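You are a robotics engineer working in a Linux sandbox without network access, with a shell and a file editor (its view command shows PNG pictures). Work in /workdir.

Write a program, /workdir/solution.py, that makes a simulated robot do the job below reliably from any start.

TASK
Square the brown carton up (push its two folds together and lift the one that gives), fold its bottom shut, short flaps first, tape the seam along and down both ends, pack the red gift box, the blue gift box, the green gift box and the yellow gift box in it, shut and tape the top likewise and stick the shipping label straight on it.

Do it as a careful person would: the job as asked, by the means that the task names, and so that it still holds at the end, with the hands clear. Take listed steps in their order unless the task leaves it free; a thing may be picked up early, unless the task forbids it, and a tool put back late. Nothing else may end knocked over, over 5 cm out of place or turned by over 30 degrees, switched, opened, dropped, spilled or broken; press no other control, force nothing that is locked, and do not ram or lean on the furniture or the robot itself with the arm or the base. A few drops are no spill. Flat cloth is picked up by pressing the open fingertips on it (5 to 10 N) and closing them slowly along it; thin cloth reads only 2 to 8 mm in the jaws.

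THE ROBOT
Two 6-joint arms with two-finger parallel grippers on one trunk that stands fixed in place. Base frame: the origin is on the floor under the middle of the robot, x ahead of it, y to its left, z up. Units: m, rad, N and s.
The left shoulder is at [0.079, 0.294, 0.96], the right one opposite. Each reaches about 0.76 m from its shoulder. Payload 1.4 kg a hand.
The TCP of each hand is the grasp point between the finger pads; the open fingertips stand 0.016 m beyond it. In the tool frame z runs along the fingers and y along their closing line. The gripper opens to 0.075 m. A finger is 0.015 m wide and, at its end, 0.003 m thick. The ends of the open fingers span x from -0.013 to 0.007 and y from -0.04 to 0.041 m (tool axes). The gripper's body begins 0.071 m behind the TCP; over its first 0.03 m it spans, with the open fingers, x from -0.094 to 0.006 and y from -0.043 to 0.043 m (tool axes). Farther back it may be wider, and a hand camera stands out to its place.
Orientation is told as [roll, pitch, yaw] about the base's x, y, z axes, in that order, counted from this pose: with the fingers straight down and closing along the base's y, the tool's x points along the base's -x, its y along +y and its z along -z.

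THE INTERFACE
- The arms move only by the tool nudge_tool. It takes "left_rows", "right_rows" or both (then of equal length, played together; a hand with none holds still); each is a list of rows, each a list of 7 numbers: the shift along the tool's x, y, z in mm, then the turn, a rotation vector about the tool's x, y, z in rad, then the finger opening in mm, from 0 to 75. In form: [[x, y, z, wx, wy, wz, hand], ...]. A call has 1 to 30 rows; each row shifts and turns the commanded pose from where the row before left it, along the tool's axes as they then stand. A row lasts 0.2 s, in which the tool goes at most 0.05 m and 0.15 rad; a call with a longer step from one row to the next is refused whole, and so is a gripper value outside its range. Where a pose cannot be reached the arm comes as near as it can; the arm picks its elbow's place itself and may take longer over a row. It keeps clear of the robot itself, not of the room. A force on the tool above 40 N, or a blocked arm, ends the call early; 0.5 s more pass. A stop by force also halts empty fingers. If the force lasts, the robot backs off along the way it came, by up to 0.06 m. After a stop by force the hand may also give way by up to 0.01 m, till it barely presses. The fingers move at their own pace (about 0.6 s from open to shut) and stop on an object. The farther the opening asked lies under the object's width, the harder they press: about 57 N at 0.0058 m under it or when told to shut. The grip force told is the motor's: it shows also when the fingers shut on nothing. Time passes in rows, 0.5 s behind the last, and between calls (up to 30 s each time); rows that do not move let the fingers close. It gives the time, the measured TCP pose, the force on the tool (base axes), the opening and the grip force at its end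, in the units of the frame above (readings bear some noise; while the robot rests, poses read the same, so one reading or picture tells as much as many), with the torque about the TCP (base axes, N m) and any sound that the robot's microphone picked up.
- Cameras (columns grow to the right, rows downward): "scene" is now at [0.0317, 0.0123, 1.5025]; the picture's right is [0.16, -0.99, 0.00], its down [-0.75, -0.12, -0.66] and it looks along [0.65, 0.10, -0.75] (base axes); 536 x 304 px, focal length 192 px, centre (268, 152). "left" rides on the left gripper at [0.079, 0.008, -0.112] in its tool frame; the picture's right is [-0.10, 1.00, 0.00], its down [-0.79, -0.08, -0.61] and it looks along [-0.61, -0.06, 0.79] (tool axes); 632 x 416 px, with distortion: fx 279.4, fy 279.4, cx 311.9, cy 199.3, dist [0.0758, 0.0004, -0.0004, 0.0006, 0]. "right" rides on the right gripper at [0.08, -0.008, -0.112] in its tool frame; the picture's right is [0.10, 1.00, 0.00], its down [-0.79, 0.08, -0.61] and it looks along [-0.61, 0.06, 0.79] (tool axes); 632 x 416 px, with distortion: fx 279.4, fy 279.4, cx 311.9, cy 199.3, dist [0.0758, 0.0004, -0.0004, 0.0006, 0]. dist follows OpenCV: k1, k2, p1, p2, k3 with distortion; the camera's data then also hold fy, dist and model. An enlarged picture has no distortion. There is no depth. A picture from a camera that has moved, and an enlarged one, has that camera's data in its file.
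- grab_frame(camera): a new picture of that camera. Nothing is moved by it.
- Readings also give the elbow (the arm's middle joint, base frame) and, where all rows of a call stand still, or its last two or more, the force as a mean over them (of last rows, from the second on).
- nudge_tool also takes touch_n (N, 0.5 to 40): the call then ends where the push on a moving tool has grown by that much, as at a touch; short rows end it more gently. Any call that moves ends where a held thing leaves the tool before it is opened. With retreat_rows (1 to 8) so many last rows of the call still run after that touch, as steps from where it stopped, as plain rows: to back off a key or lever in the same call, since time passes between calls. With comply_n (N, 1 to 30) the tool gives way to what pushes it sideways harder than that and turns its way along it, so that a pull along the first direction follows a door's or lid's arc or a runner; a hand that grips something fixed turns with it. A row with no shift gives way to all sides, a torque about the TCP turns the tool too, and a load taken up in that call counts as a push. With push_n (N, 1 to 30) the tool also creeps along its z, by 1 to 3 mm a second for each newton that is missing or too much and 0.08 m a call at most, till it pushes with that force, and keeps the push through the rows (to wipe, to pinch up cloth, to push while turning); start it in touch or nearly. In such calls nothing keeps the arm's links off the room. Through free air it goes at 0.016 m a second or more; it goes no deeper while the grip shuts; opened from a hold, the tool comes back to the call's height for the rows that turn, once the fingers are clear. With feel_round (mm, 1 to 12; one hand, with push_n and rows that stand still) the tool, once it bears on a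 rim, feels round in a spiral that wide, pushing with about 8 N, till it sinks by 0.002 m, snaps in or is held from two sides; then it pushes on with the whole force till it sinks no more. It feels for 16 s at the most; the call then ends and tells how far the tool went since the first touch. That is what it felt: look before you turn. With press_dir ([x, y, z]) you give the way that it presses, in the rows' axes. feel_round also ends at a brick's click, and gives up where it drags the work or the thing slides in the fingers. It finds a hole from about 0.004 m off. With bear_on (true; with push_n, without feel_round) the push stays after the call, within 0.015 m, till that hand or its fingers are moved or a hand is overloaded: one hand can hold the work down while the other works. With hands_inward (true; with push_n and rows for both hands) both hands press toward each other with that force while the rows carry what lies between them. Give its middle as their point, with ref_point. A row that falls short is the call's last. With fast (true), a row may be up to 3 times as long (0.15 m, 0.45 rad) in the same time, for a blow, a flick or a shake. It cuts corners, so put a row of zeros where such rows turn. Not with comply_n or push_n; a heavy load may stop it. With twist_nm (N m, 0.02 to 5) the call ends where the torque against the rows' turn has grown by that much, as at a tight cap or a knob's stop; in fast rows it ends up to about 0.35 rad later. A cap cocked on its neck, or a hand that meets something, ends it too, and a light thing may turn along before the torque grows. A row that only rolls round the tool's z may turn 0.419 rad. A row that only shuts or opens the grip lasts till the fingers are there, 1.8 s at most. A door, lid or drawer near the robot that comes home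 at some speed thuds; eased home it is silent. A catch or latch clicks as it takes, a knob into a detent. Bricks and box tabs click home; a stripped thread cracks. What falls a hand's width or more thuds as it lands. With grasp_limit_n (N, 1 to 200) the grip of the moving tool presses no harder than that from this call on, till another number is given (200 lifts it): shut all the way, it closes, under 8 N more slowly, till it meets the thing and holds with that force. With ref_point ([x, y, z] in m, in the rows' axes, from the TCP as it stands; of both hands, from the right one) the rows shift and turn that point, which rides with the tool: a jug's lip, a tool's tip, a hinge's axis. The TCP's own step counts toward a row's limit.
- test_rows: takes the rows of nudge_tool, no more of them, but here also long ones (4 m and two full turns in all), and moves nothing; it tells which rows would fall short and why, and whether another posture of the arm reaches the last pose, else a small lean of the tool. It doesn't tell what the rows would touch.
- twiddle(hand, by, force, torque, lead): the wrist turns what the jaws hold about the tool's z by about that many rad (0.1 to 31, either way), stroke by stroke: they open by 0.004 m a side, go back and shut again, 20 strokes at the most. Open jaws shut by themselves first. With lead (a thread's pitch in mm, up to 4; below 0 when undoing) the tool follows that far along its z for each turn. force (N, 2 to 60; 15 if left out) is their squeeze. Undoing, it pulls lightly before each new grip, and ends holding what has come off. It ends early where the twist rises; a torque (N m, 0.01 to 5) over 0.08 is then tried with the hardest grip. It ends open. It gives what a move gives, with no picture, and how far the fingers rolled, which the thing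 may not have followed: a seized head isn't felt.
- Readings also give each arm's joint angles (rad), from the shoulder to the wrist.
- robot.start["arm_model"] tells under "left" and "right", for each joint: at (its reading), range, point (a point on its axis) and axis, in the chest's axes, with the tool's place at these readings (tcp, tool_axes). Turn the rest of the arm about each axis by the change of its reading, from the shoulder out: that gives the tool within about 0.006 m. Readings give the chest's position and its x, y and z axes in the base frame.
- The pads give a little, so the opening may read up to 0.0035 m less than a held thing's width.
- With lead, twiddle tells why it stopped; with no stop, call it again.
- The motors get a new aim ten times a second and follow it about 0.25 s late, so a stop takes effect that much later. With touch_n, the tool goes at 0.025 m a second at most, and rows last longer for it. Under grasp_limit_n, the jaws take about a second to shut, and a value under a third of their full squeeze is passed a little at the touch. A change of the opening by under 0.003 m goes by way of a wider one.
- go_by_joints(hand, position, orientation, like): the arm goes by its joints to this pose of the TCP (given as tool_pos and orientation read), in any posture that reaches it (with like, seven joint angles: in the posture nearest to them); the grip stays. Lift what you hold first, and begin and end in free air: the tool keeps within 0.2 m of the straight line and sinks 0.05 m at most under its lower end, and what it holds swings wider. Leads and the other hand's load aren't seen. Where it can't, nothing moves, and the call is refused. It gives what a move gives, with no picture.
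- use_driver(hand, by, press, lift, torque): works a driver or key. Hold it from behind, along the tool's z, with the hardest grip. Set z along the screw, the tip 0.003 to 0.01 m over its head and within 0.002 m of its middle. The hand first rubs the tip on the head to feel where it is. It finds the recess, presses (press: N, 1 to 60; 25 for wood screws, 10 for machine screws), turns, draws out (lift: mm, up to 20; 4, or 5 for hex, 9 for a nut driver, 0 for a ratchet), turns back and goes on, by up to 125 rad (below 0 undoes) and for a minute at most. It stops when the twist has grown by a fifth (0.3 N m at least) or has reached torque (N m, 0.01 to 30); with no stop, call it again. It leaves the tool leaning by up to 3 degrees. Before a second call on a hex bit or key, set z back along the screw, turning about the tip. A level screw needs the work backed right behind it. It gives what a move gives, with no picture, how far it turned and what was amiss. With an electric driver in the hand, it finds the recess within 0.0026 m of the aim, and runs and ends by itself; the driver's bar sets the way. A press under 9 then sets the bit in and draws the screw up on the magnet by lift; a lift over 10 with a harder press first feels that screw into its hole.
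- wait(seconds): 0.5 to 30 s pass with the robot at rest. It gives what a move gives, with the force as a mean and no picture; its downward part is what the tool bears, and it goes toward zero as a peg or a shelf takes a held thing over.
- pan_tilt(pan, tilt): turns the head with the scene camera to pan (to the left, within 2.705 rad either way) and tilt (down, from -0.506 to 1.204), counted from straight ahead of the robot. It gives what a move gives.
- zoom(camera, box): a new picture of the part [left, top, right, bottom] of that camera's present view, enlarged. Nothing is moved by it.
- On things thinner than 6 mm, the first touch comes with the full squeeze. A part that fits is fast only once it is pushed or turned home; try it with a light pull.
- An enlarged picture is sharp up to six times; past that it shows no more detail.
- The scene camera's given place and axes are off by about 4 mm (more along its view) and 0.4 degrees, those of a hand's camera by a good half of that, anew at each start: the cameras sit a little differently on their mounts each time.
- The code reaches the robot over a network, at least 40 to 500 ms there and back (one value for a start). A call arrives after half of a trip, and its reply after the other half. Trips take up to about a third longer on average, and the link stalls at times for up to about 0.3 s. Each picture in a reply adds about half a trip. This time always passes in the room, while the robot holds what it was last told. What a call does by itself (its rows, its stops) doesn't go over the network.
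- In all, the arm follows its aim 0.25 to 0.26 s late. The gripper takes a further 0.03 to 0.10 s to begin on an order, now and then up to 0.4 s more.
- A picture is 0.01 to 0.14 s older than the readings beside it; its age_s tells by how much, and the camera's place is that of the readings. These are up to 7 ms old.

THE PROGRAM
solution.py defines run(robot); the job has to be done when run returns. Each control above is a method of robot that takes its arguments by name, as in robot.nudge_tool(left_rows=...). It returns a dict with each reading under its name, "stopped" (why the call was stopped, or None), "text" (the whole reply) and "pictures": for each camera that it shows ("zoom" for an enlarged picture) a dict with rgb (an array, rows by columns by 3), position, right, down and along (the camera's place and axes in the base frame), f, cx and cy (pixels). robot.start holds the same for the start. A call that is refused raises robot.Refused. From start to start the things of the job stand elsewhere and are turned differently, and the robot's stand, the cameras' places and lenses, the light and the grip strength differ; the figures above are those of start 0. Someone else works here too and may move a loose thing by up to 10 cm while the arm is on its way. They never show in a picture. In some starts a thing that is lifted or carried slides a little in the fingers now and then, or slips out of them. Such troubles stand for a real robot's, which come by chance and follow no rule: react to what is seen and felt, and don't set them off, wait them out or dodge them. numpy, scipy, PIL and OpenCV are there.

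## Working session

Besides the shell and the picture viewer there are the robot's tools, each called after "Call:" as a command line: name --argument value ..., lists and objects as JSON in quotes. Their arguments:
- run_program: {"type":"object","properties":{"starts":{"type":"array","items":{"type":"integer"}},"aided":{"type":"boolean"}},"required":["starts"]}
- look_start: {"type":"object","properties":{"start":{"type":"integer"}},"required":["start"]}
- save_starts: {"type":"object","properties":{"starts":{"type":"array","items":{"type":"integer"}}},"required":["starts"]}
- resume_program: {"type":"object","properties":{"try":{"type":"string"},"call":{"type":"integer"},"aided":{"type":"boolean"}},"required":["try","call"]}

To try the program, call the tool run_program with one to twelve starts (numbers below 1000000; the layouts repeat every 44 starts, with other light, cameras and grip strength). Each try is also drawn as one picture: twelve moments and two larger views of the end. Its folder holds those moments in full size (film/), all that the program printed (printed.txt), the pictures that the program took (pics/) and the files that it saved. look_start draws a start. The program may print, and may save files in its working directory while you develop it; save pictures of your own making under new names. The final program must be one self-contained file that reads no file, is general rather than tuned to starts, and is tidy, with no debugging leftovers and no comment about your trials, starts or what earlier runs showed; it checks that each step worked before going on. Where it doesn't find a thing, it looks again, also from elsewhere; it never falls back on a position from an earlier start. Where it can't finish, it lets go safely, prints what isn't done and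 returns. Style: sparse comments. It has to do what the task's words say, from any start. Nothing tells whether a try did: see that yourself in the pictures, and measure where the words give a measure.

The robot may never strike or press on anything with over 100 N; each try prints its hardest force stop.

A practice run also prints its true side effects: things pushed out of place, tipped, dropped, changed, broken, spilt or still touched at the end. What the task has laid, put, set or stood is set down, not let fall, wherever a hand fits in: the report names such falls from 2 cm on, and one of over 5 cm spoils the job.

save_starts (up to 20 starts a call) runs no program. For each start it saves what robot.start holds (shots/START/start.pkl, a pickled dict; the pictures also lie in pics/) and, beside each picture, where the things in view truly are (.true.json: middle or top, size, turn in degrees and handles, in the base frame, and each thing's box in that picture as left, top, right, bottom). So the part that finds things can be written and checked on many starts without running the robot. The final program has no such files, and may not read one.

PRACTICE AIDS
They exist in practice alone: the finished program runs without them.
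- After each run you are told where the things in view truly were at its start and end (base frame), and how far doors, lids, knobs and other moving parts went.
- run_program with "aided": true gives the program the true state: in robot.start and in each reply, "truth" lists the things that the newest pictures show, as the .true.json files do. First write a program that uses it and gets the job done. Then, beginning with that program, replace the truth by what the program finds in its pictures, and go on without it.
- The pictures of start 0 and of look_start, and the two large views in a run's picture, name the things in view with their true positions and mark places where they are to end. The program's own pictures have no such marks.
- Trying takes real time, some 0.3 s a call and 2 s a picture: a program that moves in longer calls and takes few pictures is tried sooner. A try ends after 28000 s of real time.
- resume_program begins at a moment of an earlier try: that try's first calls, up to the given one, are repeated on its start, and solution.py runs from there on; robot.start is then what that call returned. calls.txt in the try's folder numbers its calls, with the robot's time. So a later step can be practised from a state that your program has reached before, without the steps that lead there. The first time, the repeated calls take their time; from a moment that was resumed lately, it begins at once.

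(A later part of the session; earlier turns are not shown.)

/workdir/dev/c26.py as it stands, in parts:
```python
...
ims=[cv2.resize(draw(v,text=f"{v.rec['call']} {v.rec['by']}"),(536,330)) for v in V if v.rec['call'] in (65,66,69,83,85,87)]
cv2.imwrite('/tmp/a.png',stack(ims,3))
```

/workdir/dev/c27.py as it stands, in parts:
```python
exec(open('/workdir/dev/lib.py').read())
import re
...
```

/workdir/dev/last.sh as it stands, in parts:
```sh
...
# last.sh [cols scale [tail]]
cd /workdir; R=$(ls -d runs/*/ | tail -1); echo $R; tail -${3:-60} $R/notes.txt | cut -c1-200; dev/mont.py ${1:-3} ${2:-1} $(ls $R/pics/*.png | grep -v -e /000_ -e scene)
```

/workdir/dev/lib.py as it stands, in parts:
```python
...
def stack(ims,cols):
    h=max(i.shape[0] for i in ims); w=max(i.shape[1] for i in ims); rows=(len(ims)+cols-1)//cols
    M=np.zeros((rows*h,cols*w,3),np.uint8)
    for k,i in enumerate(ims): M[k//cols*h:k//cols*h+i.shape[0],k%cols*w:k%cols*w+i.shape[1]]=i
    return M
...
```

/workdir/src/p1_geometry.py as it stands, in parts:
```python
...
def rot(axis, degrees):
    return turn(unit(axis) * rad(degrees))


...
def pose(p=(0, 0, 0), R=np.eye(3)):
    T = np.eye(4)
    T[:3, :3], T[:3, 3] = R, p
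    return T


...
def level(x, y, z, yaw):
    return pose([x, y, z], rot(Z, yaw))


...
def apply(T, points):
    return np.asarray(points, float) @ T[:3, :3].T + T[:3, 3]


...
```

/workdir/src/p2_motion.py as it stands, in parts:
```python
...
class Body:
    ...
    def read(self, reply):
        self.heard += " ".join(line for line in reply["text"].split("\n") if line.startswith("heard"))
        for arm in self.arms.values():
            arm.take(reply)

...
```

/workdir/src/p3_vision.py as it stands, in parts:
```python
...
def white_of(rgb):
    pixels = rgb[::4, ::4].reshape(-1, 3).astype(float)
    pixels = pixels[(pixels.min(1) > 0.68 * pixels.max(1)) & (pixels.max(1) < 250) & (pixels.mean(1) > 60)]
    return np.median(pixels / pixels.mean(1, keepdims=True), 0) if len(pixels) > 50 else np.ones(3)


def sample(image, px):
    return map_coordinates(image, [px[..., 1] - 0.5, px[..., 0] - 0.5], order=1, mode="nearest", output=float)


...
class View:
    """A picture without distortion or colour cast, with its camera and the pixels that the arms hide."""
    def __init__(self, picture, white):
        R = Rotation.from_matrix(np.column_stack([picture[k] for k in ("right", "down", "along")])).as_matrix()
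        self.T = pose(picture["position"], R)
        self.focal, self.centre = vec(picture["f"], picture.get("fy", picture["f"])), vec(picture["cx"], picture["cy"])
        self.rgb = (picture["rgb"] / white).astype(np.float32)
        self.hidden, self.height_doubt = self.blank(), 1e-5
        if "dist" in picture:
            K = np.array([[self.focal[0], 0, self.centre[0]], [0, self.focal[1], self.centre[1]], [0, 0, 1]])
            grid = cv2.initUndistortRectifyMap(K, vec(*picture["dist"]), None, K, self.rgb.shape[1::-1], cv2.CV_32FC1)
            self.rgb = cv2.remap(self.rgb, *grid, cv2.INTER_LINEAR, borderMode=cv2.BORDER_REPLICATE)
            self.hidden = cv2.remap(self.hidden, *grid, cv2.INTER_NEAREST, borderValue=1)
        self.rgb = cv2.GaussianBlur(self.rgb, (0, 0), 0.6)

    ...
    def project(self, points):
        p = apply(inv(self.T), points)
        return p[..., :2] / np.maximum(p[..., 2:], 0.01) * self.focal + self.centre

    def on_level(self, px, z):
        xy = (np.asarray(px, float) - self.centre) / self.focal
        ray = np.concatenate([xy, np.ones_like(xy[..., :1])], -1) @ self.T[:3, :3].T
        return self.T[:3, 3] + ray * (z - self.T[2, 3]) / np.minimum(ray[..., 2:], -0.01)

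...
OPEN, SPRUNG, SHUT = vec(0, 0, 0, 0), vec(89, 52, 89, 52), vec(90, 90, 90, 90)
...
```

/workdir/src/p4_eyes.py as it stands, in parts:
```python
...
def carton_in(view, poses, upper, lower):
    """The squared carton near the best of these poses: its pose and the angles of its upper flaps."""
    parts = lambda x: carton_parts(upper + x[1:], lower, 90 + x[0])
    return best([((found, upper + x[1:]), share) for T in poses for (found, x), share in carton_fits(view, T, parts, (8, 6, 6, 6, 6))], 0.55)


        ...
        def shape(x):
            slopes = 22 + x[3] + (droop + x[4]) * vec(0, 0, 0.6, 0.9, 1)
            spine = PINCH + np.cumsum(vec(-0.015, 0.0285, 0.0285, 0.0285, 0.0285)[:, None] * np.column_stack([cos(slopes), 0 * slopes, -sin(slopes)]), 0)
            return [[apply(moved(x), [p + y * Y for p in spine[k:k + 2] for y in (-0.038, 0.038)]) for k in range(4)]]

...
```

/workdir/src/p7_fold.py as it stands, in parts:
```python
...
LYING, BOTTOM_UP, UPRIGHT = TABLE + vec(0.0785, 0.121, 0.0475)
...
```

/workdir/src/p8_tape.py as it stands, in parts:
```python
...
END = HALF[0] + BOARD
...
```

View /workdir/runs/064_start31/film.png

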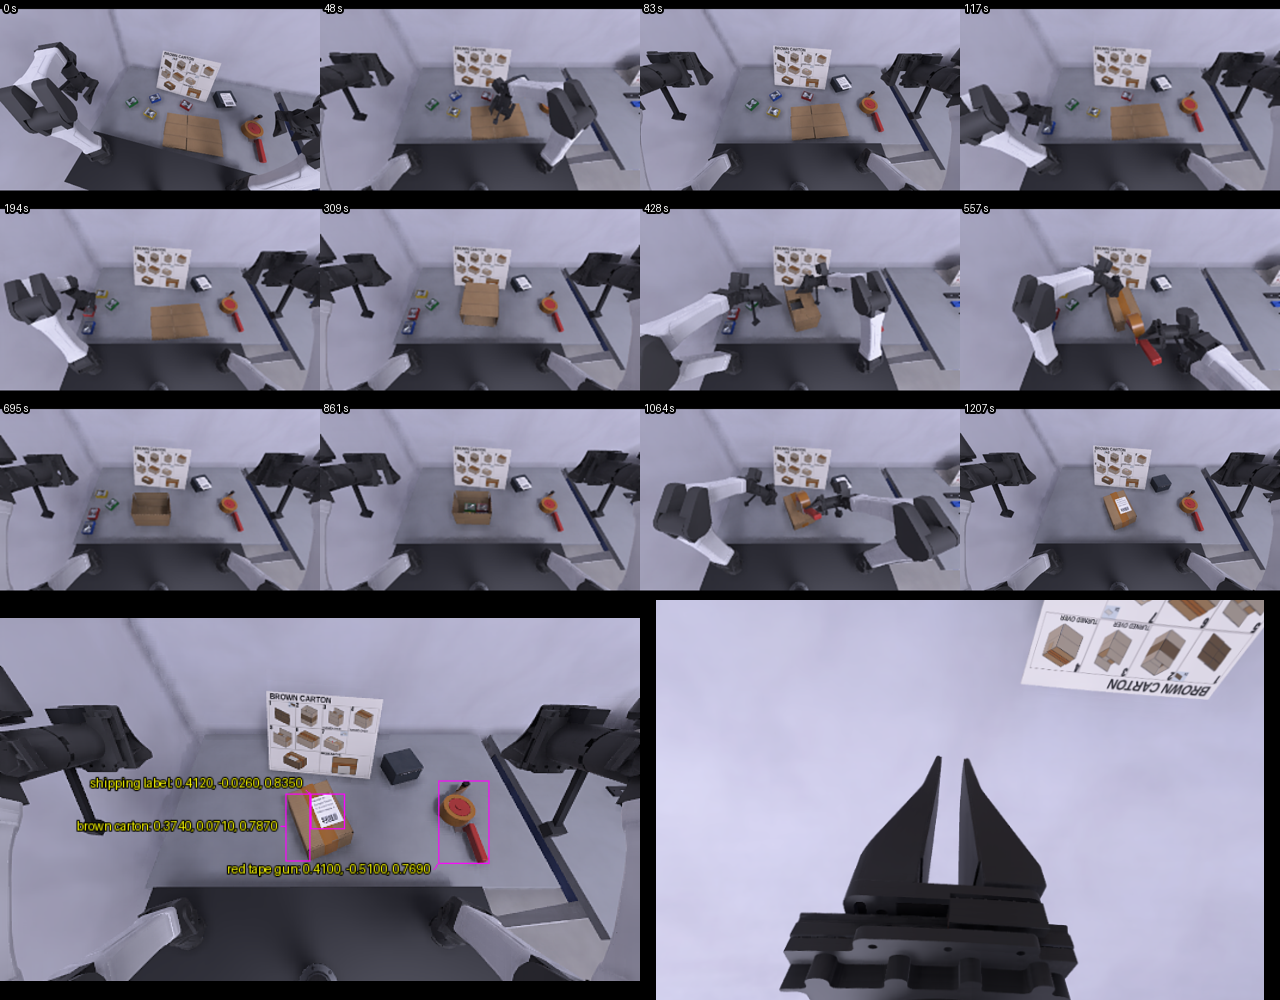

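```bash
cd /workdir; cat src/p8_tape.py src/p8z_label.py
```

```text
# ---------------------------------------------------------------- taping

GUN_HOLDS = [tip(GRASP - 0.02 * Z, rot(Y, -lean) @ DOWN) for lean in (22, 27, 17, 32, 38, 12, 45, 7, 2, 52)]
TAPING_HOLDS = GUN_HOLDS[:5]
END = HALF[0] + BOARD
SAG = 0.006


class Taper(Folder):
    def hold_gun(self, hold):
        self.hold = hold
        self.right.bear(3.8, apply(inv(hold), 0.015 * X), apply(inv(hold), ROLLER))

    def holds_gun(self):
        return self.right.jaw < 15 < self.right.width < 32

    def need_gun(self):
        if not self.holds_gun():
            raise Trouble("the tape gun has slipped out of the fingers")

    def gun_margin(self, hold, *places):
        return min(0.04, self.right.margin(*(shifted(T @ hold, up * Z) for T in places for up in (0, 0.115))))

    def gun_spots(self, yaw):
        return [level(x, y, GUN_HEIGHT, yaw) for x in np.arange(max(0.38, self.front + 0.12), 0.58, 0.015) for y in np.arange(-0.55, -0.26, 0.02)]

    def gun_room(self, T):
        return room(apply(T, grid((-0.15, 0.155), (-0.063, 0.063))), self.things()[len(GUN_BLOCKS):] + self.carton())

    def gun_rest(self, holds=TAPING_HOLDS):
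        """Where the gun waits: in its own place, or in the nearest one that is out of the carton's way and suits one of the holds."""
        def handy(T):
            return room(apply(self.place, WORK_AREA), apply(T, GUN_BLOCKS)) > 0.015 and any(self.gun_margin(hold, T) > 0.02 for hold in holds)

        spots = sorted(self.gun_spots(np.clip(yaw_of(self.home), -10, 15)), key=lambda T: apart(T, self.home))
        return self.home if handy(self.home) else next((T for T in spots if self.gun_room(T) > 0.015 and handy(slid(T, (-0.01, 0.02, 0)))), self.home)

    def take_gun(self, *bound_for):
        arm, doubted = self.right, None
        for _ in range(6):
            arm.bear()
            self.park("right")
            self.find_gun()
            hold = max(GUN_HOLDS, key=lambda H: self.gun_margin(H, self.gun, *bound_for))
            self.hop(TABLE + 0.12, right=shifted(self.gun @ hold, 0.08 * Z), jaw=60, exact=True, grasp_limit_n=200)
            seen, share = fit_on_table(self.eyes.look("right"), GUN, self.gun, (24, 14, 7, 3))
            if share > 0.66 and apart(seen, self.gun)[0] < 0.02:
                self.gun = seen
            elif doubted is None or apart(doubted, self.gun)[0] > 0.01:
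                doubted = self.gun
                continue
            self.move(right=shifted(self.gun @ hold, 0.045 * Z), speed=0.05, exact=True)
            self.move(right=self.gun @ hold, speed=0.05, exact=True)
            self.settle("right")
            self.grip("right", 0)
            self.gun_out = True
            if self.holds_gun():
                self.hold_gun(hold)
                self.move(right=shifted(self.gun @ hold, 0.1 * Z), speed=0.06)
            if self.holds_gun():
                return
            self.grip("right", 60)
        raise Trouble("the tape gun does not come up")

    def gun_way(self):
        """Poses by which the gun is turned upright, low over a free part of the table, and raised beside the carton."""
        spot = max(self.gun_spots(0), key=lambda T: 6 * min(self.gun_room(T), 0.04) - norm(T[:2, 3] - [max(0.42, self.front + 0.2), -0.35]))
        start, end = (joints_for("right", T) for T in (shifted(spot @ self.hold, 0.1 * Z), self.gun_at(-0.15, 0.04, 55)))
        way = []
        for share, up in ((0, 0.09), (0.25, 0.04), (0.5, 0.04), (0.75, 0.04), (0.85, self.seam()[2, 3] - TABLE + 0.02)):
            R = (fk("right", start + share * (end - start) * [-0.7, 1, 1, 1, 1, 1]) @ inv(self.hold))[:3, :3]
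            way.append(pose([*spot[:2, 3], TABLE + up - (GUN_BLOCKS @ R[2]).min()], R) @ self.hold)
        return way

    def lay_gun(self, place):
        for _ in range(4):
            if not self.holds_gun():
                self.take_gun(place)
            spot = place if self.gun_margin(self.hold, place) > -0.02 else self.gun_rest([self.hold])
            hand = spot @ self.hold
            upright = (self.right.goal @ inv(self.hold))[2, 2] < 0.5
            self.swing(right=(self.gun_way()[::-1] if upright else []) + [shifted(hand, 0.1 * Z)], speed=0.15)
            if self.holds_gun():
                self.move(right=shifted(hand, 0.015 * Z), speed=0.06, exact=True)
            if self.holds_gun():
                self.move(right=hand, speed=0.02)
            self.right.bear()
            self.move(right=self.right.goal, exact=True)
            self.open_slowly("right", (26, 32, 40, 50, 60))
            self.move(right=self.right.eased(raised(self.right.goal, TABLE + 0.1), 0), speed=0.06)
            self.park("right")
            self.gun = spot
            self.find_gun()
            if within(self.gun, place, 0.028, 18):
                self.gun_out = not within(self.gun, self.home, 0.028, 18)
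                return
        raise Trouble("the tape gun does not lie in its place")

    def rest_gun(self):
        if self.holds_gun() or self.gun_out or self.gun_rest() is not self.home:
            self.lay_gun(self.gun_rest())

    def put_gun_back(self):
        if self.gun_out:
            self.lay_gun(self.home)

    def check_hold(self):
        """The hand's camera shows whether the gun has slid in the fingers since it was taken up."""
        T = self.right.at @ inv(self.hold)
        seen = held_gun_in(self.eyes.look("right"), T, {"red": [HANDLE]}, range(0, 41, 8), (0, 0.01, 0.02), (30, 16, 7, 3))
        if self.holds_gun() and not within(seen, T, 0.018, 8):
            self.hold_gun(inv(seen) @ self.right.at)

    def see_seam(self):
        self.need_gun()
        gun = apply(self.right.at @ inv(self.hold), GUN_BLOCKS)
        view = self.eyes.zoom(np.concatenate([*gun, *self.carton()]), 0.015)
        view.hidden |= cv2.dilate(view.cover(gun), None, iterations=8)
        found = carton_in(view, [self.box], self.upper, self.lower)
        if found is not None:
            self.box = found[0]
        return view

    def see_gun(self):
        """Takes from one picture where the carton stands and how the gun sits in the hand."""
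        view = self.see_seam()
        view.hidden = view.blank()
        view.hide(arm_balls("left", self.left.at, self.left.width))
        seen = held_gun_in(view, self.right.at @ inv(self.hold), GUN_WITH_TAPE, range(-12, 17, 4), [0], (16, 12, 7, 3))
        self.hold_gun(inv(seen) @ self.right.at)

    def seam(self):
        """The middle of the shut flaps, with x toward the robot."""
        return level(*apply(self.box, (HINGE[1] + BOARD / 2) * Z), yaw_of(self.box) + 180)

    def roller(self):
        return apply(inv(self.seam()), self.right.end)

    def gun_pose(self, u, w, pitch, skew=0):
        return self.seam() @ pose([u, 0, w] + self.felt, rot(Z, skew) @ axes(Y, vec(-cos(pitch), 0, -sin(pitch)))) @ pose(-ROLLER)

    def gun_leeway(self, gun):
        hand, handle = gun @ self.hold, apply(gun, np.linspace(HANDLE[:4], HANDLE[4:], 5).reshape(-1, 3))
        return min((self.right.margin(hand) - 0.08) / 6, room(arm_balls("right", hand, 22)[:-15], TRUNK + [RIGHT_SHOULDER]) - 0.01, room(handle, TRUNK) - 0.012)

    def gun_at(self, u, w, pitch):
        """The hand's pose that puts the roller so far along the seam and so high, with the pitch as near as the arm allows."""
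        tight = []
        for more, skew in sorted(itertools.product(range(-20, 21, 2), range(-6, 7, 2)), key=lambda c: c[0] ** 2 + 1.3 * c[1] ** 2):
            gun = self.gun_pose(u, w, pitch + more, skew)
            if (leeway := self.gun_leeway(gun)) > 0:
                return gun @ self.hold
            tight.append((gun, leeway - abs(more) / 2000))
        return best(tight, -np.inf) @ self.hold

    def run_roller(self, slope, press, stations):
        """Presses the roller along a face of the carton, mending its way at each station, until the tape is heard to part."""
        arm, R = self.right, self.seam()[:3, :3]
        along, _, out = rot(Y, slope).T
        for u, w, pitch in stations:
            self.need_gun()
            if "snap" in self.heard:
                return
            arm.goal = arm.at
            self.move(right=self.gun_at(u + ROLLER_RADIUS * out[0], w + ROLLER_RADIUS * out[2], pitch), speed=0.02, spin=12, rest=1,
                      push={"right": R @ (self.drag[0] * along + self.drag[1] * Y - press * out)})
            miss = arm.miss @ R
            self.drag = np.clip(self.drag - vec(50 * miss @ along, 35 * miss[1]), -2.5, 2.5)
            self.felt = np.clip(self.felt + 0.7 * (miss @ out) * out, [-0.025, 0, -0.012], [0.025, 0, 0.012])

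    def need_tape(self, rips):
        """Tape that has taken hold is heard to rip off its roll."""
        heard, self.heard = self.heard, ""
        if "snap" in heard or heard.count("rip") < rips:
            raise Trouble("the tape has parted early" if "snap" in heard else "the tape does not take hold")

    def fly_roller(self, *stations):
        self.right.goal, self.drag = self.right.at, np.zeros(2)
        self.move(right=[self.right.goal] + [self.gun_at(*station) for station in stations], speed=0.04, spin=20, exact=True)

    def bear_down(self, force, along=0.0):
        self.move(left=self.left.goal, push={"left": self.seam()[:3, :3] @ vec(along, 0, -force)})

    def inch(self, step, flatten=0.0):
        """A small step up or down a wall that keeps the roller in line."""
        arm, across = self.right, self.seam()[:3, 1]
        self.need_gun()
        arm.goal = shifted(arm.goal, -0.4 * self.roller()[1] * across)
        roller = apply(arm.goal, arm.push_at)
        self.move(right=pose(roller + step * Z, rot(across, flatten)) @ pose(-roller) @ arm.goal, speed=abs(step) / 0.6, push={"right": arm.push})

    def press_tail(self, end, pitch):
        """Presses the roller on an end wall and inches it down until tape is heard to pay out near the wall's middle."""
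        arm, out = self.right, end * self.seam()[:3, 0]
        self.felt = SAG * Z
        on_wall = self.gun_at(end * (END + ROLLER_RADIUS), -0.024, pitch)
        self.move(right=[on_wall, on_wall], speed=0.02, rest=1, push={"right": [-1.5 * out, -5 * out]})
        self.see_seam()
        for _ in range(20):
            w, known = self.roller()[2], len(self.heard)
            if w > 0.006:
                raise Trouble("the roller has slipped over the carton's edge")
            if w < -0.046 or arm.miss[2] > 0.018 or "snap" in self.heard:
                break
            self.inch(-0.003)
            if "rip" in self.heard[:known] and "rip" in self.heard[known:] and (w + self.roller()[2]) / 2 < -0.027:
                break
        self.felt = vec(self.roller()[0] - end * (END + ROLLER_RADIUS), 0, 0)
        return self.roller()[2]

    def tape_far_end(self):
        self.heard = ""
        self.fly_roller((-0.15, 0.02, 62), (-0.142, -0.022, 76))
        self.bear_down(13, -3)
        lowest = self.press_tail(-1, 80)
        self.heard = ""
        for _ in range(10):
            if self.roller()[2] < min(lowest + 0.027, -0.01):
                self.inch(0.007, 1)
        self.heard = self.heard.split("snap")[-1]
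        self.need_tape(1)
        on_wall, self.felt = self.right.at, vec(self.felt[0], 0, SAG)
        self.fly_roller((-0.128, 0.008, 75), (-0.13, 0.025, 70))
        self.bear_down(10)
        self.see_gun()
        self.felt[0] = np.clip(apply(inv(self.seam()) @ on_wall, self.right.push_at)[0] + END + ROLLER_RADIUS - 0.006, -0.008, 0.008)

    def tape_top(self):
        stations = lambda *places: [(u, 0, np.interp(u, (-0.1, 0, 0.1), (64, 48, 40))) for u in places]
        behind = lambda up, out=0.0: self.left.eased(self.box @ resting([0.06, 0.01 + out, HINGE[1] + 0.002 + up], rot(X, -40) @ axes(-Z, Y)))
        self.fly_roller((-0.097, 0.025, 64))
        self.run_roller(0, 6.5, stations(-0.097, -0.085))
        self.need_tape(0)
        self.move(left=[self.straddle(0.01), shifted(self.straddle(0.03), vec(-0.02, 0.02, 0))], speed=0.05)
        self.swing(left=[shifted(self.straddle(0.04), vec(-0.05, 0.14, 0)), behind(0.04, 0.13)], jaw=40)
        self.see_gun()
        self.felt[0] = 0
        self.run_roller(0, 6.5, stations(*np.linspace(-0.068, 0.04, 7)))
        self.need_tape(2)
        self.move(left=behind(0.02))
        self.move(left=behind(0), push={"left": -8 * Z}, speed=0.04)
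        self.see_gun()
        self.run_roller(0, 6.5, stations(0.058, 0.075, 0.09, 0.103))

    def tape_near_end(self):
        self.fly_roller((0.11, 0.02, 38), (0.135, 0.012, 38), (0.135, -0.012, 38))
        self.need_tape(1)
        self.bear_down(13, 2.3)
        self.right.goal = self.right.at
        lowest = self.press_tail(1, 38)
        self.run_roller(90, 5.5, [(END, lowest + 0.003, pitch) for pitch in range(42, 67, 4)])
        self.bear_down(12)
        self.fly_roller((0.15, -0.04, 52), (0.15, 0.04, 42))
        if "snap" not in self.heard or "rip" not in self.heard:
            raise Trouble("the tape is not pressed on and cut at the near end")

    def tape_seam(self):
        self.felt = SAG * Z
        if not self.left.push.any():
            self.shut_again()
        well_held = lambda: self.holds_gun() and any(self.hold is hold for hold in TAPING_HOLDS)
        for _ in range(5):
            if self.holds_gun():
                self.rest_gun()
            self.take_gun()
            if well_held():
                self.swing(right=self.gun_way() + [self.gun_at(-0.15, 0.04, 55)], speed=0.15, exact=True)
                self.check_hold()
            if well_held():
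                break
        self.see_gun()
        self.tape_far_end()
        self.tape_top()
        self.tape_near_end()
        self.move(left=shifted(self.left.goal, 0.04 * Z), speed=0.05)
        self.park("left")
        self.move(right=self.gun_at(0, 0.08, 40))

    def lift_gun_off(self):
        """Takes the gun off the carton from wherever it is. Rising, it draws the tape over its blade."""
        u, v, w = self.roller()
        if abs(v) < 0.08 and w < 0.07:
            self.felt, pitch = np.zeros(3), np.interp(u, (-0.12, 0, 0.12), (72, 52, 42))
            u += 0.015 * np.sign(u) * (w < 0.005)
            self.fly_roller((u, w + 0.01, pitch), (u, 0.04, pitch), (u, 0.09, 45))


# ---------------------------------------------------------------- the label

class Labeller(Taper):
    def pinch(self, T, tilt, back=0.0, up=0.0):
        return T @ tip(PINCH + [-back, 0, up], rot(Y, tilt) @ rot(Z, self.skew) @ axes(X, -Y))

    def room_at_label(self, tilt, blocks):
        return min(room(arm_balls("right", self.pinch(self.label, tilt, back, 0.008), 40), blocks) for back in (0, 0.04))

    def take_label(self):
        def margin(tilt):
            return self.right.margin(*(pinch(T, tilt, back) for back in (-0.004, 0.04)))

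        def ease(tilt):
            return min(self.room_at_label(tilt, [*self.carton(), *apply(self.gun, GUN_BLOCKS)]) - 0.012, margin(tilt) / 10 - 0.01, 0)

        self.find_label()
        T, pinch = self.label, self.pinch
        # The fingers come in askew only where the arm cannot line up with the label.
        for self.skew in (0, 10, -10, 20, -20, -30, 30):
            if max(margin(14), margin(22)) > 0.05:
                break
        for _ in range(2):
            if (free := self.room_at_label(18, self.carton())) < 0.008:
                self.push_box("right", 1, 0.035 - free, 0.045)
                self.find_box()
        tilt = max((18, 22, 14, 26, 30), key=ease)
        self.hop(TABLE + 0.21, right=pinch(T, tilt, 0.04, 0.01), jaw=40, exact=True, grasp_limit_n=200)
        self.move(right=pinch(T, tilt, 0, 0.005), speed=0.03, exact=True)
        self.settle("right", tolerance=0.004)
        self.grip("right", 0)
        self.move(right=[pinch(T, tilt, 0.03, 0.02), pinch(T, tilt + 2, 0.05, 0.09)], speed=0.03)

    def label_place(self):
        return self.box @ pose([0, -0.027, HINGE[1] + BOARD / 2])

    def dab(self, x, y, up=0.0):
        return self.label_place() @ resting([x, y, up], rot(X, -35) @ axes(-Z, Y))

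    def bring_label(self):
        """Brings the label over the carton. Gives the place to aim at, which makes up for how it sits in the fingers."""
        for _ in range(4):
            if not self.label_out:
                self.park()
                self.find_box()
                self.take_label()
                self.label_out = True
            self.hop(TABLE + 0.2, right=self.pinch(self.label_place(), 22, -0.015, 0.085), speed=0.12, exact=True)
            self.confirm_box()
            meant = level(*self.right.end, yaw_of(self.box)) @ pose(-PINCH)
            seen = held_label_in(self.eyes.zoom(meant[:3, 3] - 0.03 * Z, 0.09), meant)
            if seen is not None:
                return self.label_place() @ inv(seen) @ meant
            self.label_out = False
        raise Trouble("the label does not come off its feeder")

    def lay_label(self):
        T, pinch = self.bring_label(), self.pinch
        self.move(right=[pinch(T, 22, -0.015, up) for up in (0.08, 0.052)], speed=0.03)
        self.move(right=[pinch(T, 27, -0.007, 0.033), pinch(T, 32, -0.003, 0.016)], speed=0.02, exact=True)
        self.hop(TABLE + 0.2, left=self.dab(0.028, 0, 0.02), jaw=35)
        self.move(left=self.dab(0.028, 0), speed=0.03, push={"left": -5 * Z}, rest=2)
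        self.grip("right", 12)
        self.label_out = False
        self.move(right=pinch(T, 32, 0.03, 0.02), speed=0.015)
        self.move(right=pinch(T, 40, 0.04, 0.08))
        self.park("right")
        self.move(left=self.dab(0.028, 0, 0.015), speed=0.04)

    def press_label(self):
        self.hop(TABLE + 0.115, left=self.dab(0.028, 0, 0.015), jaw=35)
        for x, y in itertools.product((0.028, -0.028), (0, -0.026, 0.026)):
            self.move(left=[self.dab(x, y, up) for up in (0.015, 0, 0, 0.015)], speed=0.04, push={"left": [0 * Z, -5 * Z, -7 * Z, 0 * Z]})
        self.park("left")
        self.find_box()
        place = self.label_place()
        seen = label_in(self.eyes.zoom(place[:3, 3], 0.1), place[2, 3])
        if seen is None or not within(seen, place, 0.03, 6):
            raise Trouble("the label does not lie straight on the carton")
```

```bash
cd /workdir; cat src/p7_fold.py
```

```text
# ---------------------------------------------------------------- folding

LYING, BOTTOM_UP, UPRIGHT = TABLE + vec(0.0785, 0.121, 0.0475)
LONG_FLAP = {"left": 1, "right": 3}
EDGE_HOLD = {"left": -0.03, "right": 0.082}
FLAP_PITCH = {"left": -4, "right": -22}


class Folder(Packer):
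    def bring_flat(self):
        for slack in np.linspace(0.9, 1.9, 9):
            self.park()
            flat = self.find_flat()
            if within(flat, self.place, 0.012 * slack, 4 * slack):
                return
            shift, twist = (self.place - flat)[:2, 3], np.clip(-yaw_of(flat), -45, 45)

            def hand(side, s, up=0.0):
                frame = level(*(flat[:2, 3] + s * shift), TABLE + 0.011 + up, twist * (s ** 1.5 - 0.5))
                spot = apply(frame, 0.095 * SIDE[side] * Y)
                return self.arms[side].eased(resting(spot, rot(X, -20 * SIDE[side]) @ rot(Y, np.interp(spot[0], (0.33, 0.55), (0, -35))) @ DOWN))

            self.hop(TABLE + 0.15, **both(lambda side: hand(side, 0, 0.025)), jaw=0)
            self.move(**both(lambda side: hand(side, 0)), speed=0.04, push=both(lambda side: -2 * Z))
            shares = np.linspace(0, 1, 3 + int(norm(shift) / 0.03 + abs(twist) / 15))[1:]
            self.rub(3, **both(lambda side: [shifted(hand(side, s), self.arms[side].miss * [1, 1, 0]) for s in shares]), speed=0.04)
            self.move(**both(lambda side: hand(side, 1, 0.03)), speed=0.06)
            self.flat = slid(flat, (*shift, twist))
        raise Trouble("the flat carton does not slide to the work place")

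    def stop(self, y, z):
        return self.flat @ tip([0, y, z], rot(X, -35) @ DOWN)

    def lifter(self, y, z):
        return self.flat @ tip([0, y, z], rot(X, 30) @ DOWN)

    def raise_fold(self, force):
        """The left hand stands against one fold; the right pushes the other toward it and lifts it."""
        F, R, stop, lifter = self.flat, self.flat[:3, :3], self.stop, self.lifter
        felt = lambda: [apply(inv(F), arm.end) for arm in (self.left, self.right)]

        def lift(angles, speed):
            pushes = np.interp(angles, (7, 20, 40, 60, 80), (force, 0.74 * force, 9, 4, 1))
            self.move(left=self.left.goal, right=[lifter(fold + 0.148 * (1 - cos(a)), 0.001 + 0.135 * sin(a)) for a in angles], speed=speed,
                      push={"left": [R @ vec(0, -0.7 * f * cos(a), -12) for f, a in zip(pushes, angles)],
                            "right": [R @ rot(X, -a) @ vec(0, f, 1.5) for f, a in zip(pushes, angles)]})
            return norm(self.right.miss) < 0.035

        self.hop(TABLE + 0.15, left=stop(0.203, 0.025), right=lifter(-0.207, 0.025), jaw={"left": 0, "right": 11}, exact=True)
        self.move(left=stop(0.203, 0), right=lifter(-0.207, 0.002), speed=0.03, push=both(lambda side: -2 * Z), rest=1)
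        (_, _, left_z), (_, _, right_z) = felt()
        self.move(left=[stop(0.2, left_z + 0.003), stop(0.186, left_z + 0.002)], right=[lifter(y, right_z) for y in (-0.203, -0.194)],
                  speed=0.02, push={"left": [0 * Y, R @ -Y], "right": [0 * Y, R @ Y]}, rest=1)
        self.move(left=stop(felt()[0][1], left_z), push={"left": R @ vec(0, -2, -12)})
        self.move(left=self.left.goal, right=[lifter(-0.194, right_z)] * 5, rest=2,
                  push={"left": R @ vec(0, -4, -12), "right": [R @ vec(0, f, -1) for f in range(3, 8)]})
        fold = felt()[1][1]
        self.move(left=self.left.goal, right=[lifter(fold, right_z)] * 6,
                  push={"left": [R @ vec(0, -0.7 * f, -12) for f in np.linspace(9, force, 6)], "right": [R @ vec(0, f, -1) for f in np.linspace(9, force, 6)]})
        return norm(self.right.miss) < 0.025 and lift((7, 12, 20), 0.025) and lift((30, 40, 50, 60), 0.04) and lift((70, 80, 91), 0.05)

    def raise_again(self):
        """The same for a carton that has sprung back part of the way."""
        arc = lambda a, back=0.0, up=0.0: self.lifter(-0.021 - 0.15 * cos(a) - back, 0.004 + 0.15 * sin(a) + up)
        self.hop(TABLE + 0.2, left=self.stop(0.193, 0.04), right=arc(self.opening, 0.015, 0.04), jaw={"left": 0, "right": 44}, exact=True)
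        self.move(left=[self.stop(0.191, 0)] * 2, right=arc(self.opening, 0.015), speed=0.03, push={"left": [0 * Z, -10 * Z]})
        self.move(right=[arc(a) for a in np.linspace(self.opening, 94, 7)] + [arc(94, up=-0.015)], speed=0.03, rest=1)
        return norm(self.right.miss) < 0.035

    def overbend(self):
        """Leans the walls over the other way, so that they spring back to square. Pressing down keeps their foot from sliding."""
        wall = lambda a: self.lifter(*(vec(0, -0.037, 0.003) + rot(X, -a) @ vec(0, -0.135, -0.003))[1:])
        top = lambda a, up=0.0: self.stop(0.023 - 0.147 * cos(a), 0.007 + 0.147 * sin(a) + up)
        way_round = [self.left.eased(self.stop(y, z), 0.03) for y, z in ((0.2, 0.025), (0.215, 0.06), (0.28, 0.11), (0.28, 0.19))]
        self.move(left=way_round, right=self.right.goal, push={"right": -4 * Z})
        self.move(left=top(118, 0.045), right=[wall(a) for a in (100, 110, 116)], jaw={"left": 0, "right": 11}, push={"right": [-2 * Z, 0 * Z]})
        self.move(left=[top(118), top(125)], speed=0.04)
        self.move(right=self.lifter(-0.14, 0.14))
        self.move(left=[top(135), top(142)], speed=0.04, rest=20)
        self.move(left=[top(a) for a in (135, 125, 115, 105)] + [top(105, 0.04)], speed=0.06)

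    def square(self):
        for force in (21, 24, 26, 19, 26, 24):
            self.find_tube()
            if self.opening > 72 and self.box[1, 3] > 0.095:
                self.push_box("left", 0, self.box[1, 3] - 0.06, 0.006)
                self.find_tube()
            if self.opening > 72:
                self.find_box()
                return
            if self.box is None:
                self.bring_flat()
                self.clear_gifts()
            if self.raise_fold(force) if self.box is None else self.raise_again():
                self.overbend()
            else:
                self.move(**both(lambda side: shifted(self.arms[side].goal, vec(0, 0.02 * SIDE[side], 0.05))), speed=0.06)
            self.box = self.flat @ lying(90)
        raise Trouble("the carton does not open")

    def facing(self, axis):
        """A level frame in the carton's middle whose y runs leftward along this axis of the carton."""
        x, y, _ = self.box[:3, axis] * np.sign(self.box[1, axis])
        return level(*self.box[:3, 3], deg(np.arctan2(y, x)) - 90)

    def push_box(self, side, axis, distance, height):
        s, frame = SIDE[side], shifted(self.facing(axis), (TABLE - self.box[2, 3]) * Z)
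        pusher = lambda d, up=0.0: frame @ tip([0, s * (HALF[axis] + 0.008 - d), height + up], rot(X, -35 * s) @ DOWN)
        self.hop(TABLE + 0.17, **{side: [pusher(-0.02, 0.07), pusher(-0.02, 0.025)]}, jaw=0, exact=True)
        self.move(**{side: [pusher(-0.015), pusher(distance)]}, speed=0.03)
        self.move(**{side: pusher(distance - 0.03, 0.03)}, speed=0.05)
        self.box, self.flat = (shifted(T, -s * distance * frame[:3, 1]) for T in (self.box, self.flat))
        self.park()

    def roll(self, axis, yaw, leftmost=0.04):
        """Holds the carton by two walls, tips it forward by a quarter turn and sets it down with this axis at the given yaw."""
        B, start = self.box, self.facing(axis)
        corners = apply(inv(start), np.concatenate(self.carton()))
        end = level(self.place[0, 3], min(self.place[1, 3] + 0.05, leftmost), 0, yaw - 90)

        def frame(angle, up):
            T = blend(start, end, angle / 90) @ pose(R=rot(Y, angle))
            return shifted(T, (TABLE + up - apply(T, corners)[:, 2].min()) * Z)

        def hand(side, style, angle, up=0.0, out=0.003):
            (lean, swing), s = style, SIDE[side]
            d = rot(Y, -swing - max(0, angle - sweep)) @ -Z
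            return frame(angle, up) @ tip(s * (HALF[axis] + BOARD + out) * Y, axes(sin(lean) * d - cos(lean) * s * Y, d))

        def hands(angles, **where):
            return both(lambda s: [hand(s, styles[s][1], a, **where) for a in angles])

        def carry(angles, up, force, **options):
            self.move(**hands(angles, up=up), push=both(lambda s: [-force * SIDE[s] * frame(a, 0)[:3, 1] for a in angles]), **options)
            return (self.right.miss - self.left.miss)[1] < 0.035

        def ease(side, style):
            poses = [hand(side, style, a) for a in (30, 60, sweep)] + [hand(side, style, a, out=o) for a in (0, 90) for o in (0, 0.03)]
            free = room(np.concatenate([hand_balls(side, T, 55) for T in poses[3:]]), self.things())
            return min(0.2, self.arms[side].margin(*poses), 12 * free) - abs(style[0] - 35) / 150, style

        # Where the wrists cannot turn all the way, the carton turns the rest between the fingertips as it is set down.
        for sweep in (90, 84, 78, 72, 66):
            styles = both(lambda s: max(ease(s, style) for style in itertools.product((28, 35, 40), range(30, 76, 5))))
            if min(styles.values())[0] > 0.05:
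                break
        clear = lambda angle, up: both(lambda s: [self.arms[s].eased(T, 0.06) for u in up for T in hands([angle], up=u, out=0.04)[s]])
        self.swing(**clear(0, (0.09, 0) if self.left.goal[2, 3] > 1 else (0,)), jaw=55)
        self.move(**hands([0]), speed=0.04)
        if not carry([0], 0, 12, rest=2):
            raise Trouble("the carton is not between the hands")
        held = carry(np.linspace(0, sweep, 10), 0.018, 12, speed=0.08, spin=22)
        carry([sweep], 0, 8, speed=0.03)
        carry([90], -0.004, 4, speed=0.03, rest=2)
        self.move(**hands([90]), rest=1)
        self.move(**clear(90, (0,)), speed=0.05)
        self.box = frame(90, 0) @ inv(start) @ B
        self.box[:3, :3] = end[:3, :3] @ np.round(end[:3, :3].T @ self.box[:3, :3])
        self.find_box(*[] if held else [B])
        if abs(self.box[2, 2] - B[2, 2]) < 0.5:
            raise Trouble("the carton has slipped out of the hands")

    def turn_bottom_up(self):
        if self.box[2, 2] < 0.5:
            self.roll(0, 90)

    def turn_over(self):
        if self.upper.min() == 90:
            if self.box[2, 2] > 0.5:
                self.roll(1, 95)
            if self.box[2, 2] > -0.5:
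                self.roll(1, 105, 0.08)
            self.box, self.upper, self.lower = self.box @ pose(R=rot(Y, 180)), OPEN, SHUT
        self.park()
        self.find_box()

    def turn_box(self, goal):
        """Turns and slides the carton by a long flap. As that yields sideways, it is drawn along itself where possible."""
        for slack in (1, 1.5, 2, 2):
            start = self.box
            if within(start, goal, 0.012 * slack, 4 * slack):
                return
            hinge = pose([0, HALF[1] + BOARD / 2, HINGE[1]], rot(X, self.upper[LONG_FLAP["left"]]))
            hold, above = (hinge @ tip([0, 0, FLAP + up], rot(Y, -38) @ DOWN) for up in (-0.024, 0.03))
            ways = np.array([start[:3, 0], goal[:3, 0]])
            first, last = ways * np.linalg.lstsq(ways.T, (goal - start)[:3, 3:], rcond=0.3)[0]
            path = [blend(shifted(start, first), shifted(goal, -last), s) for s in np.linspace(0, 1, 9)] + [goal]
            self.hop((start @ above)[2, 3], right=start @ above, jaw=45, exact=True)
            self.confirm_box()
            self.move(right=start @ hold, speed=0.05, exact=True)
            self.grip("right", 0)
            self.move(right=[T @ hold for T in path], speed=0.06, spin=20, exact=True)
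            self.box = goal
            self.grip("right", 45)
            self.move(right=goal @ above)
            self.park()
            self.find_box()

    def turn_across(self):
        self.turn_box(level(np.clip(self.front + 0.06, 0.38, 0.41), 0.055, self.box[2, 3], 90))

    def turn_along(self):
        self.turn_box(level(0.382, -0.01, BOTTOM_UP, 17) if self.box[2, 3] > LYING else level(0.407, 0, UPRIGHT, 21))

    def crease_short_flaps(self, most):
        self.park()
        self.find_box()
        B = slid(self.box, (0, 0, -90))

        def hands(angles, off=0.006):
            return both(lambda s: [self.arms[s].eased(B @ tip(
                vec(0, SIDE[s] * 0.1118, HINGE[0]) + rot(X, SIDE[s] * a) @ vec(0, SIDE[s] * off, 0.055),
                axes(rot(X, -SIDE[s] * np.interp(a, (0, 60, 135), (50, 40, 20))) @ -Z, SIDE[s] * Y)), 0.03) for a in angles])

        self.swing(**hands([0], 0.06), jaw=0)
        self.confirm_box()
        self.move(**hands([0], 0.02), speed=0.08)
        self.move(**hands([0, 15, 30, 45]), speed=0.04)
        self.move(**hands(np.linspace(60, most, 7)), speed=0.05, rest=40)
        self.move(**hands([125, 100, 75, 55]), speed=0.08)
        self.move(**both(lambda s: self.arms[s].eased(shifted(self.arms[s].goal, vec(0, 0.08 * SIDE[s], 0.06)))))
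        self.upper = np.maximum(self.upper, (78, -90, 78, -90))
        self.park()
        self.find_box()

    def on_flap(self, side, inward, up, tilt=45, along=0.0):
        s = SIDE[side]
        return self.arms[side].eased(self.box @ tip([along, s * (0.0767 - inward), HINGE[1] + up], rot(X, -s * tilt) @ rot(Y, FLAP_PITCH[side]) @ DOWN))

    def beside_flap(self, side):
        return self.on_flap(side, -0.04, 0.1, 60, EDGE_HOLD[side])

    def on_edge(self, side, angle, up=0.0):
        return self.on_flap(side, FLAP * sin(angle) + 0.014, FLAP * cos(angle) + up, 60, EDGE_HOLD[side])

    def fold_long_flap(self, side, end, rest=0):
        """Leads a long flap over by pressing on its edge, which also keeps the carton from sliding."""
        def push(angle):
            down = min(9.0, 4 / max(sin(angle), 0.01))
            return self.box[:3, :3] @ vec(0, -SIDE[side] * (4 - down * sin(angle)) / cos(angle), -down)

        arm, start = self.arms[side], self.upper[LONG_FLAP[side]]
        if not arm.push.any():
            self.move(**{side: self.on_edge(side, start, 0.018)})
            self.move(**{side: self.on_edge(side, start)}, speed=0.03, push={side: push(start) * Z})
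        angles = np.linspace(start, end, 2 + int(abs(end - start) / 10))[1:]
        self.move(**{side: [self.on_edge(side, a) for a in angles]}, speed=0.03, push={side: [push(a) for a in angles]}, rest=rest)
        if not -0.02 < arm.miss[2] < 0.017:
            raise Trouble("a long flap does not fold")
        self.bend(side, end)

    def bend(self, side, angle):
        self.upper = np.where(np.arange(4) == LONG_FLAP[side], angle, self.upper)

    def crease_long_flap(self, side):
        self.fold_long_flap(side, 87, rest=20)
        self.move(**{side: [self.on_edge(side, 65), self.on_edge(side, 45, 0.015)]}, speed=0.08)
        self.bend(side, 48)

    def start_long_flap(self):
        """The left fingers lie across both short flaps and keep them down until the right long flap is over them."""
        R = rot(Z, np.clip(23 - yaw_of(self.box), 0, 10)) @ rot(Y, -38) @ rot(Z, 180) @ DOWN
        bar = lambda y, up: self.box @ tip([0.056, y, HINGE[0] - 0.012 + up], R)
        self.swing(left=bar(0.02, 0.115), right=self.beside_flap("right"), jaw=0, exact=True)
        self.confirm_box()
        self.move(left=[bar(0.02, 0.035), bar(0.032, 0)], speed=0.04, exact=True)
        self.fold_long_flap("right", 42)
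        self.move(left=[bar(0.026, 0.035), bar(0.026, 0.115)], speed=0.06)
        self.swing(left=[self.on_flap("left", -0.04, 0.11, 10), self.beside_flap("left")])

    def straddle(self, up):
        return self.left.eased(self.box @ resting([-0.005, 0, HINGE[1] + 0.002 + up], rot(Z, -45) @ rot(Y, -50) @ DOWN))

    def hold_shut(self):
        """Presses both long flaps down with the open left fingers, which stay there."""
        self.swing(left=self.straddle(0.07), jaw=75)
        self.move(left=self.straddle(0), speed=0.04, push={"left": -10 * Z}, rest=2)

    def shut_again(self):
        """Long flaps that no tape holds yet spring up when they are let go."""
        view = self.eyes.zoom(self.carton(), 0.08)
        self.upper = max(SHUT, SPRUNG, key=lambda upper: fit_on_table(view, {"card": carton_parts(upper, self.lower)}, self.box, (30, 16, 8, 4))[1])
        self.find_box()
        if self.upper.min() < 90:
            self.fold_long_flaps()
        else:
            self.hold_shut()

    def fold_long_flaps(self):
        if self.upper[LONG_FLAP["right"]] < 35:
            self.start_long_flap()
        else:
            self.swing(**both(self.beside_flap), jaw=0)
        self.crease_long_flap("right")
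        self.move(right=self.on_flap("right", 0.04, 0.06, along=0.055), speed=0.08)
        self.move(right=[self.on_flap("right", *at, along=0.055) for at in ((0.037, 0.03), (0.043, 0.005))], speed=0.04, push={"right": [-2 * Z, -7 * Z]})
        self.upper = np.maximum(self.upper, (90, -90, 90, 90))
        self.find_box(hands_free=False)
        self.crease_long_flap("left")
        self.hold_shut()
        self.swing(right=[self.on_flap("right", 0, 0.06), self.on_flap("right", -0.1, 0.06)])
        self.upper = SHUT
        self.park("right")
        if not self.find_box(hands_free=False) or abs(self.left.miss[2]) > 0.012:
            raise Trouble("the flaps do not lie flat")
```

```bash
cd /workdir; cat > dev/v.py <<'E'
# picture check of tries from the program's own pictures: python3 dev/v.py RUN [first last]
exec(open('/workdir/dev/lib.py').read())
from PIL import Image
def pics(d):
    out=[]
    for f in sorted(glob.glob(d+'/pics/*.png'),key=lambda f:int(os.path.basename(f).split('_')[0])):
        j=json.load(open(f[:-4]+'.json')); kind=f[:-4].split('_')[-1]; p=None
        if kind=='zoom':
            r=np.array(j['along'])+np.array(j['right'])*(268-j['cx'])/j['f']+np.array(j['down'])*(152-j['cy'])/j['f']; p=np.array(j['position'])+r*(.8-j['position'][2])/r[2]
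        out.append((kind,p,f,j))
    return out
def load(P,white):
    return View({**P[3],'rgb':np.array(Image.open(P[2]).convert('RGB'))},white)
def face(v,B,o,a,b,la,lb,step=.0008):
    s,t=np.meshgrid(np.arange(-la,la,step),np.arange(-lb,lb,step))
    px=v.project(apply(B,o+s[...,None]*a+t[...,None]*b)); im=np.stack([sample(v.rgb[...,k],px) for k in (2,1,0)],-1)
    im=im*150/np.median(im[...,2]); g=im.mean(-1,keepdims=True)
    return np.clip(g+(im-g)*1.5,0,255).astype(np.uint8)
def marks(im):
    for k in range(5): cv2.line(im,(0,int((.0075+.02*k)/.0008)),(12,int((.0075+.02*k)/.0008)),(0,255,255),1)
    return im
rows=[]
D=sorted(glob.glob(f'/workdir/runs/{sys.argv[1]}_start*'),key=lambda d:int(d.split('start')[1]))
if len(sys.argv)>2: D=D[int(sys.argv[2]):int(sys.argv[3])]
for d in D:
  try:
    P=pics(d); white=white_of(np.array(Image.open([p for p in P if p[0]=='scene'][0][2]).convert('RGB')))
    gun=[i for i,p in enumerate(P) if p[0]=='zoom' and p[1][1]<-.22 and p[3]['f']<560]
    left=[i for i,p in enumerate(P) if p[0]=='left']; right=[i for i,p in enumerate(P) if p[0]=='right']
    lastpick=max(left); g1=max(i for i in gun if i<lastpick); Zs=lambda i:[p for p in P[i+1:] if p[0]=='zoom' and abs(p[1][1])<.17]
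    half,full=(load(p,white) for p in Zs(g1)[:2]); inside=load(Zs(lastpick)[1],white); end=load([p for p in P if p[0]=='zoom'][-2],white)
    mid=lambda v,z:v.on_level([268,152],z)
    H=carton_in(half,[level(*mid(half,.8535)+dx*X,5)@pose(R=rot(Y,90)) for dx in (.02,.04)],SHUT,OPEN)[0]
    F=carton_in(full,[level(*mid(full,.84)[:2],UPRIGHT,15)],OPEN,SHUT)[0]
    E=carton_in(end,[level(*mid(end,UPRIGHT),21)],SHUT,SHUT)[0]
    I=carton_in(inside,[level(*mid(inside,.84)[:2],UPRIGHT,90)],OPEN,SHUT)[0]
    ims=[marks(face(half,H,-END*X,-Y,-Z,.07,.055)),marks(face(full,F,-END*X,-Y,Z,.07,.055)),face(inside,I,-.008*Z,-X,Y,.12,.08,.00116),marks(face(end,E,-END*X,-Y,-Z,.07,.055)),face(end,E,.0475*Z,X,-Y,.13,.09,.0013)]
    row=np.hstack([cv2.resize(i,(i.shape[1],138)) for i in ims]); cv2.putText(row,d.split('start')[1],(14,132),0,.5,(255,255,255),2); rows.append(np.pad(row,((0,4),(0,8),(0,0))))
  except Exception as e: print(d,repr(e))
cv2.imwrite('/tmp/a.png',stack(rows,2))
E
rm -f /tmp/a.png; python3 dev/v.py 064
```

```text
/workdir/runs/064_start31 ValueError('max() iterable argument is empty')
/workdir/runs/064_start32 ValueError('max() iterable argument is empty')
/workdir/runs/064_start33 TypeError("'NoneType' object is not subscriptable")
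/workdir/runs/064_start34 ValueError('max() iterable argument is empty')
/workdir/runs/064_start35 ValueError('max() iterable argument is empty')
/workdir/runs/064_start36 ValueError('max() iterable argument is empty')
/workdir/runs/064_start37 ValueError('max() iterable argument is empty')
/workdir/runs/064_start38 ValueError('max() iterable argument is empty')
/workdir/runs/064_start39 TypeError("'NoneType' object is not subscriptable")
/workdir/runs/064_start40 ValueError('max() iterable argument is empty')Traceback (most recent call last):
  File "/workdir/dev/v.py", line 40, in <module>
    cv2.imwrite('/tmp/a.png',stack(rows,2))
                             ~~~~~^^^^^^^^
  File "<string>", line 5, in stack
ValueError: max() iterable argument is empty
```

```bash
cd /workdir; python3 - <<'E'
s=open('dev/v.py').read(); exec(s[:s.index('rows=[]')])
print(' '.join(os.path.basename(f).split('_')[0]+(k[0] if p is None else f"({p[0]*100:.0f},{p[1]*100:.0f},f{j['f']:.0f})") for k,p,f,j in pics('runs/064_start31')[-170:]))
E
grep -c grab_frame runs/064_start31/calls.txt; grep -c zoom runs/064_start31/calls.txt; ls runs/064_start31/pics/*zoom.png | wc -l
```

```text
000s 000l 000r 003s 004(27,-13,f543) 005(29,-13,f675) 008l 010l 013l 015l 018l 020l 023l 025l 028l 031(28,-13,f550) 034r 036r 039r 041r 044r 046r 049r 051r 054r 057(28,-13,f550) 059s 060(27,-52,f575) 062s 063(80,-2,f1160) 064(62,-35,f1162) 066s 067(30,-49,f1160) 068(43,-49,f1160) 069(48,-5,f1160) 071s 072(49,18,f1160) 074s 075(41,32,f1160) 077s 078(36,17,f1162) 082l 100(26,45,f1160) 103l 119(51,43,f1162) 126(47,-2,f1160) 128l 145(36,45,f1162) 147(28,-14,f442) 148(28,-12,f551) 161(35,-7,f616) 173(35,-7,f616) 183(35,-7,f616) 203(36,-9,f494) 204(42,1,f670) 215(47,-3,f723) 218(47,-2,f695) 220(46,-3,f512) 230(47,-2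,f695) 233(46,-2,f508) 242(42,-3,f560) 246(40,-4,f427) 260(39,-2,f616) 271(39,-2,f641) 273(36,-50,f649) 275r 285r 286(54,-2,f407) 287r 291(54,-2,f405) 306(56,-2,f387) 307r 313(49,-2,f457) 314r 325(39,-5,f692) 326r 335(27,-9,f412) 366(36,-50,f649) 377(42,-4,f704) 387(43,-3,f666) 389(43,-3,f668) 392(41,-4,f495) 401(39,7,f851) 403(39,7,f848) 404(35,44,f1160) 406l 414(38,7,f579) 425(39,7,f846) 426(26,44,f1162) 428l 436(39,7,f576) 447(40,6,f832) 448(42,34,f1162) 450l 458(38,7,f573) 469(40,6,f830) 470(51,43,f1162) 472l 480(39,6,f580) 491(40,6,f838) 493(39,6,f576) 501(40,6,f833) 504(39,7,f577) 513(41,-1,f647) 517(39,-1,f478) 530(38,1,f729) 540(38,-0,f734) 542(36,-50,f652) 544r 553r 554(50,0,f479) 555r 559(50,0,f476) 575(50,0,f483) 576r 582(46,-0,f540) 583r 594(38,-3,f799) 595r 603(29,-6,f495) 630(36,-50,f649) 632(38,-0,f732) 633(62,-35,f1160) 639(36,-1,f528) 640(48,-1,f1160) 660(38,-0,f734) 661(42,-2,f1162) 662s
45
80
80
```

```bash
cd /workdir; sed -i "s/p\[3\]\['f'\]<560/p[3]['f']<900/; s/abs(p\[1\]\[1\])<.17\]/abs(p[1][1])<.17 and p[3]['f']<1000]/" dev/v.py; rm -f /tmp/a.png; python3 dev/v.py 064
```

```text
/workdir/runs/064_start35 TypeError("'NoneType' object is not subscriptable")
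```

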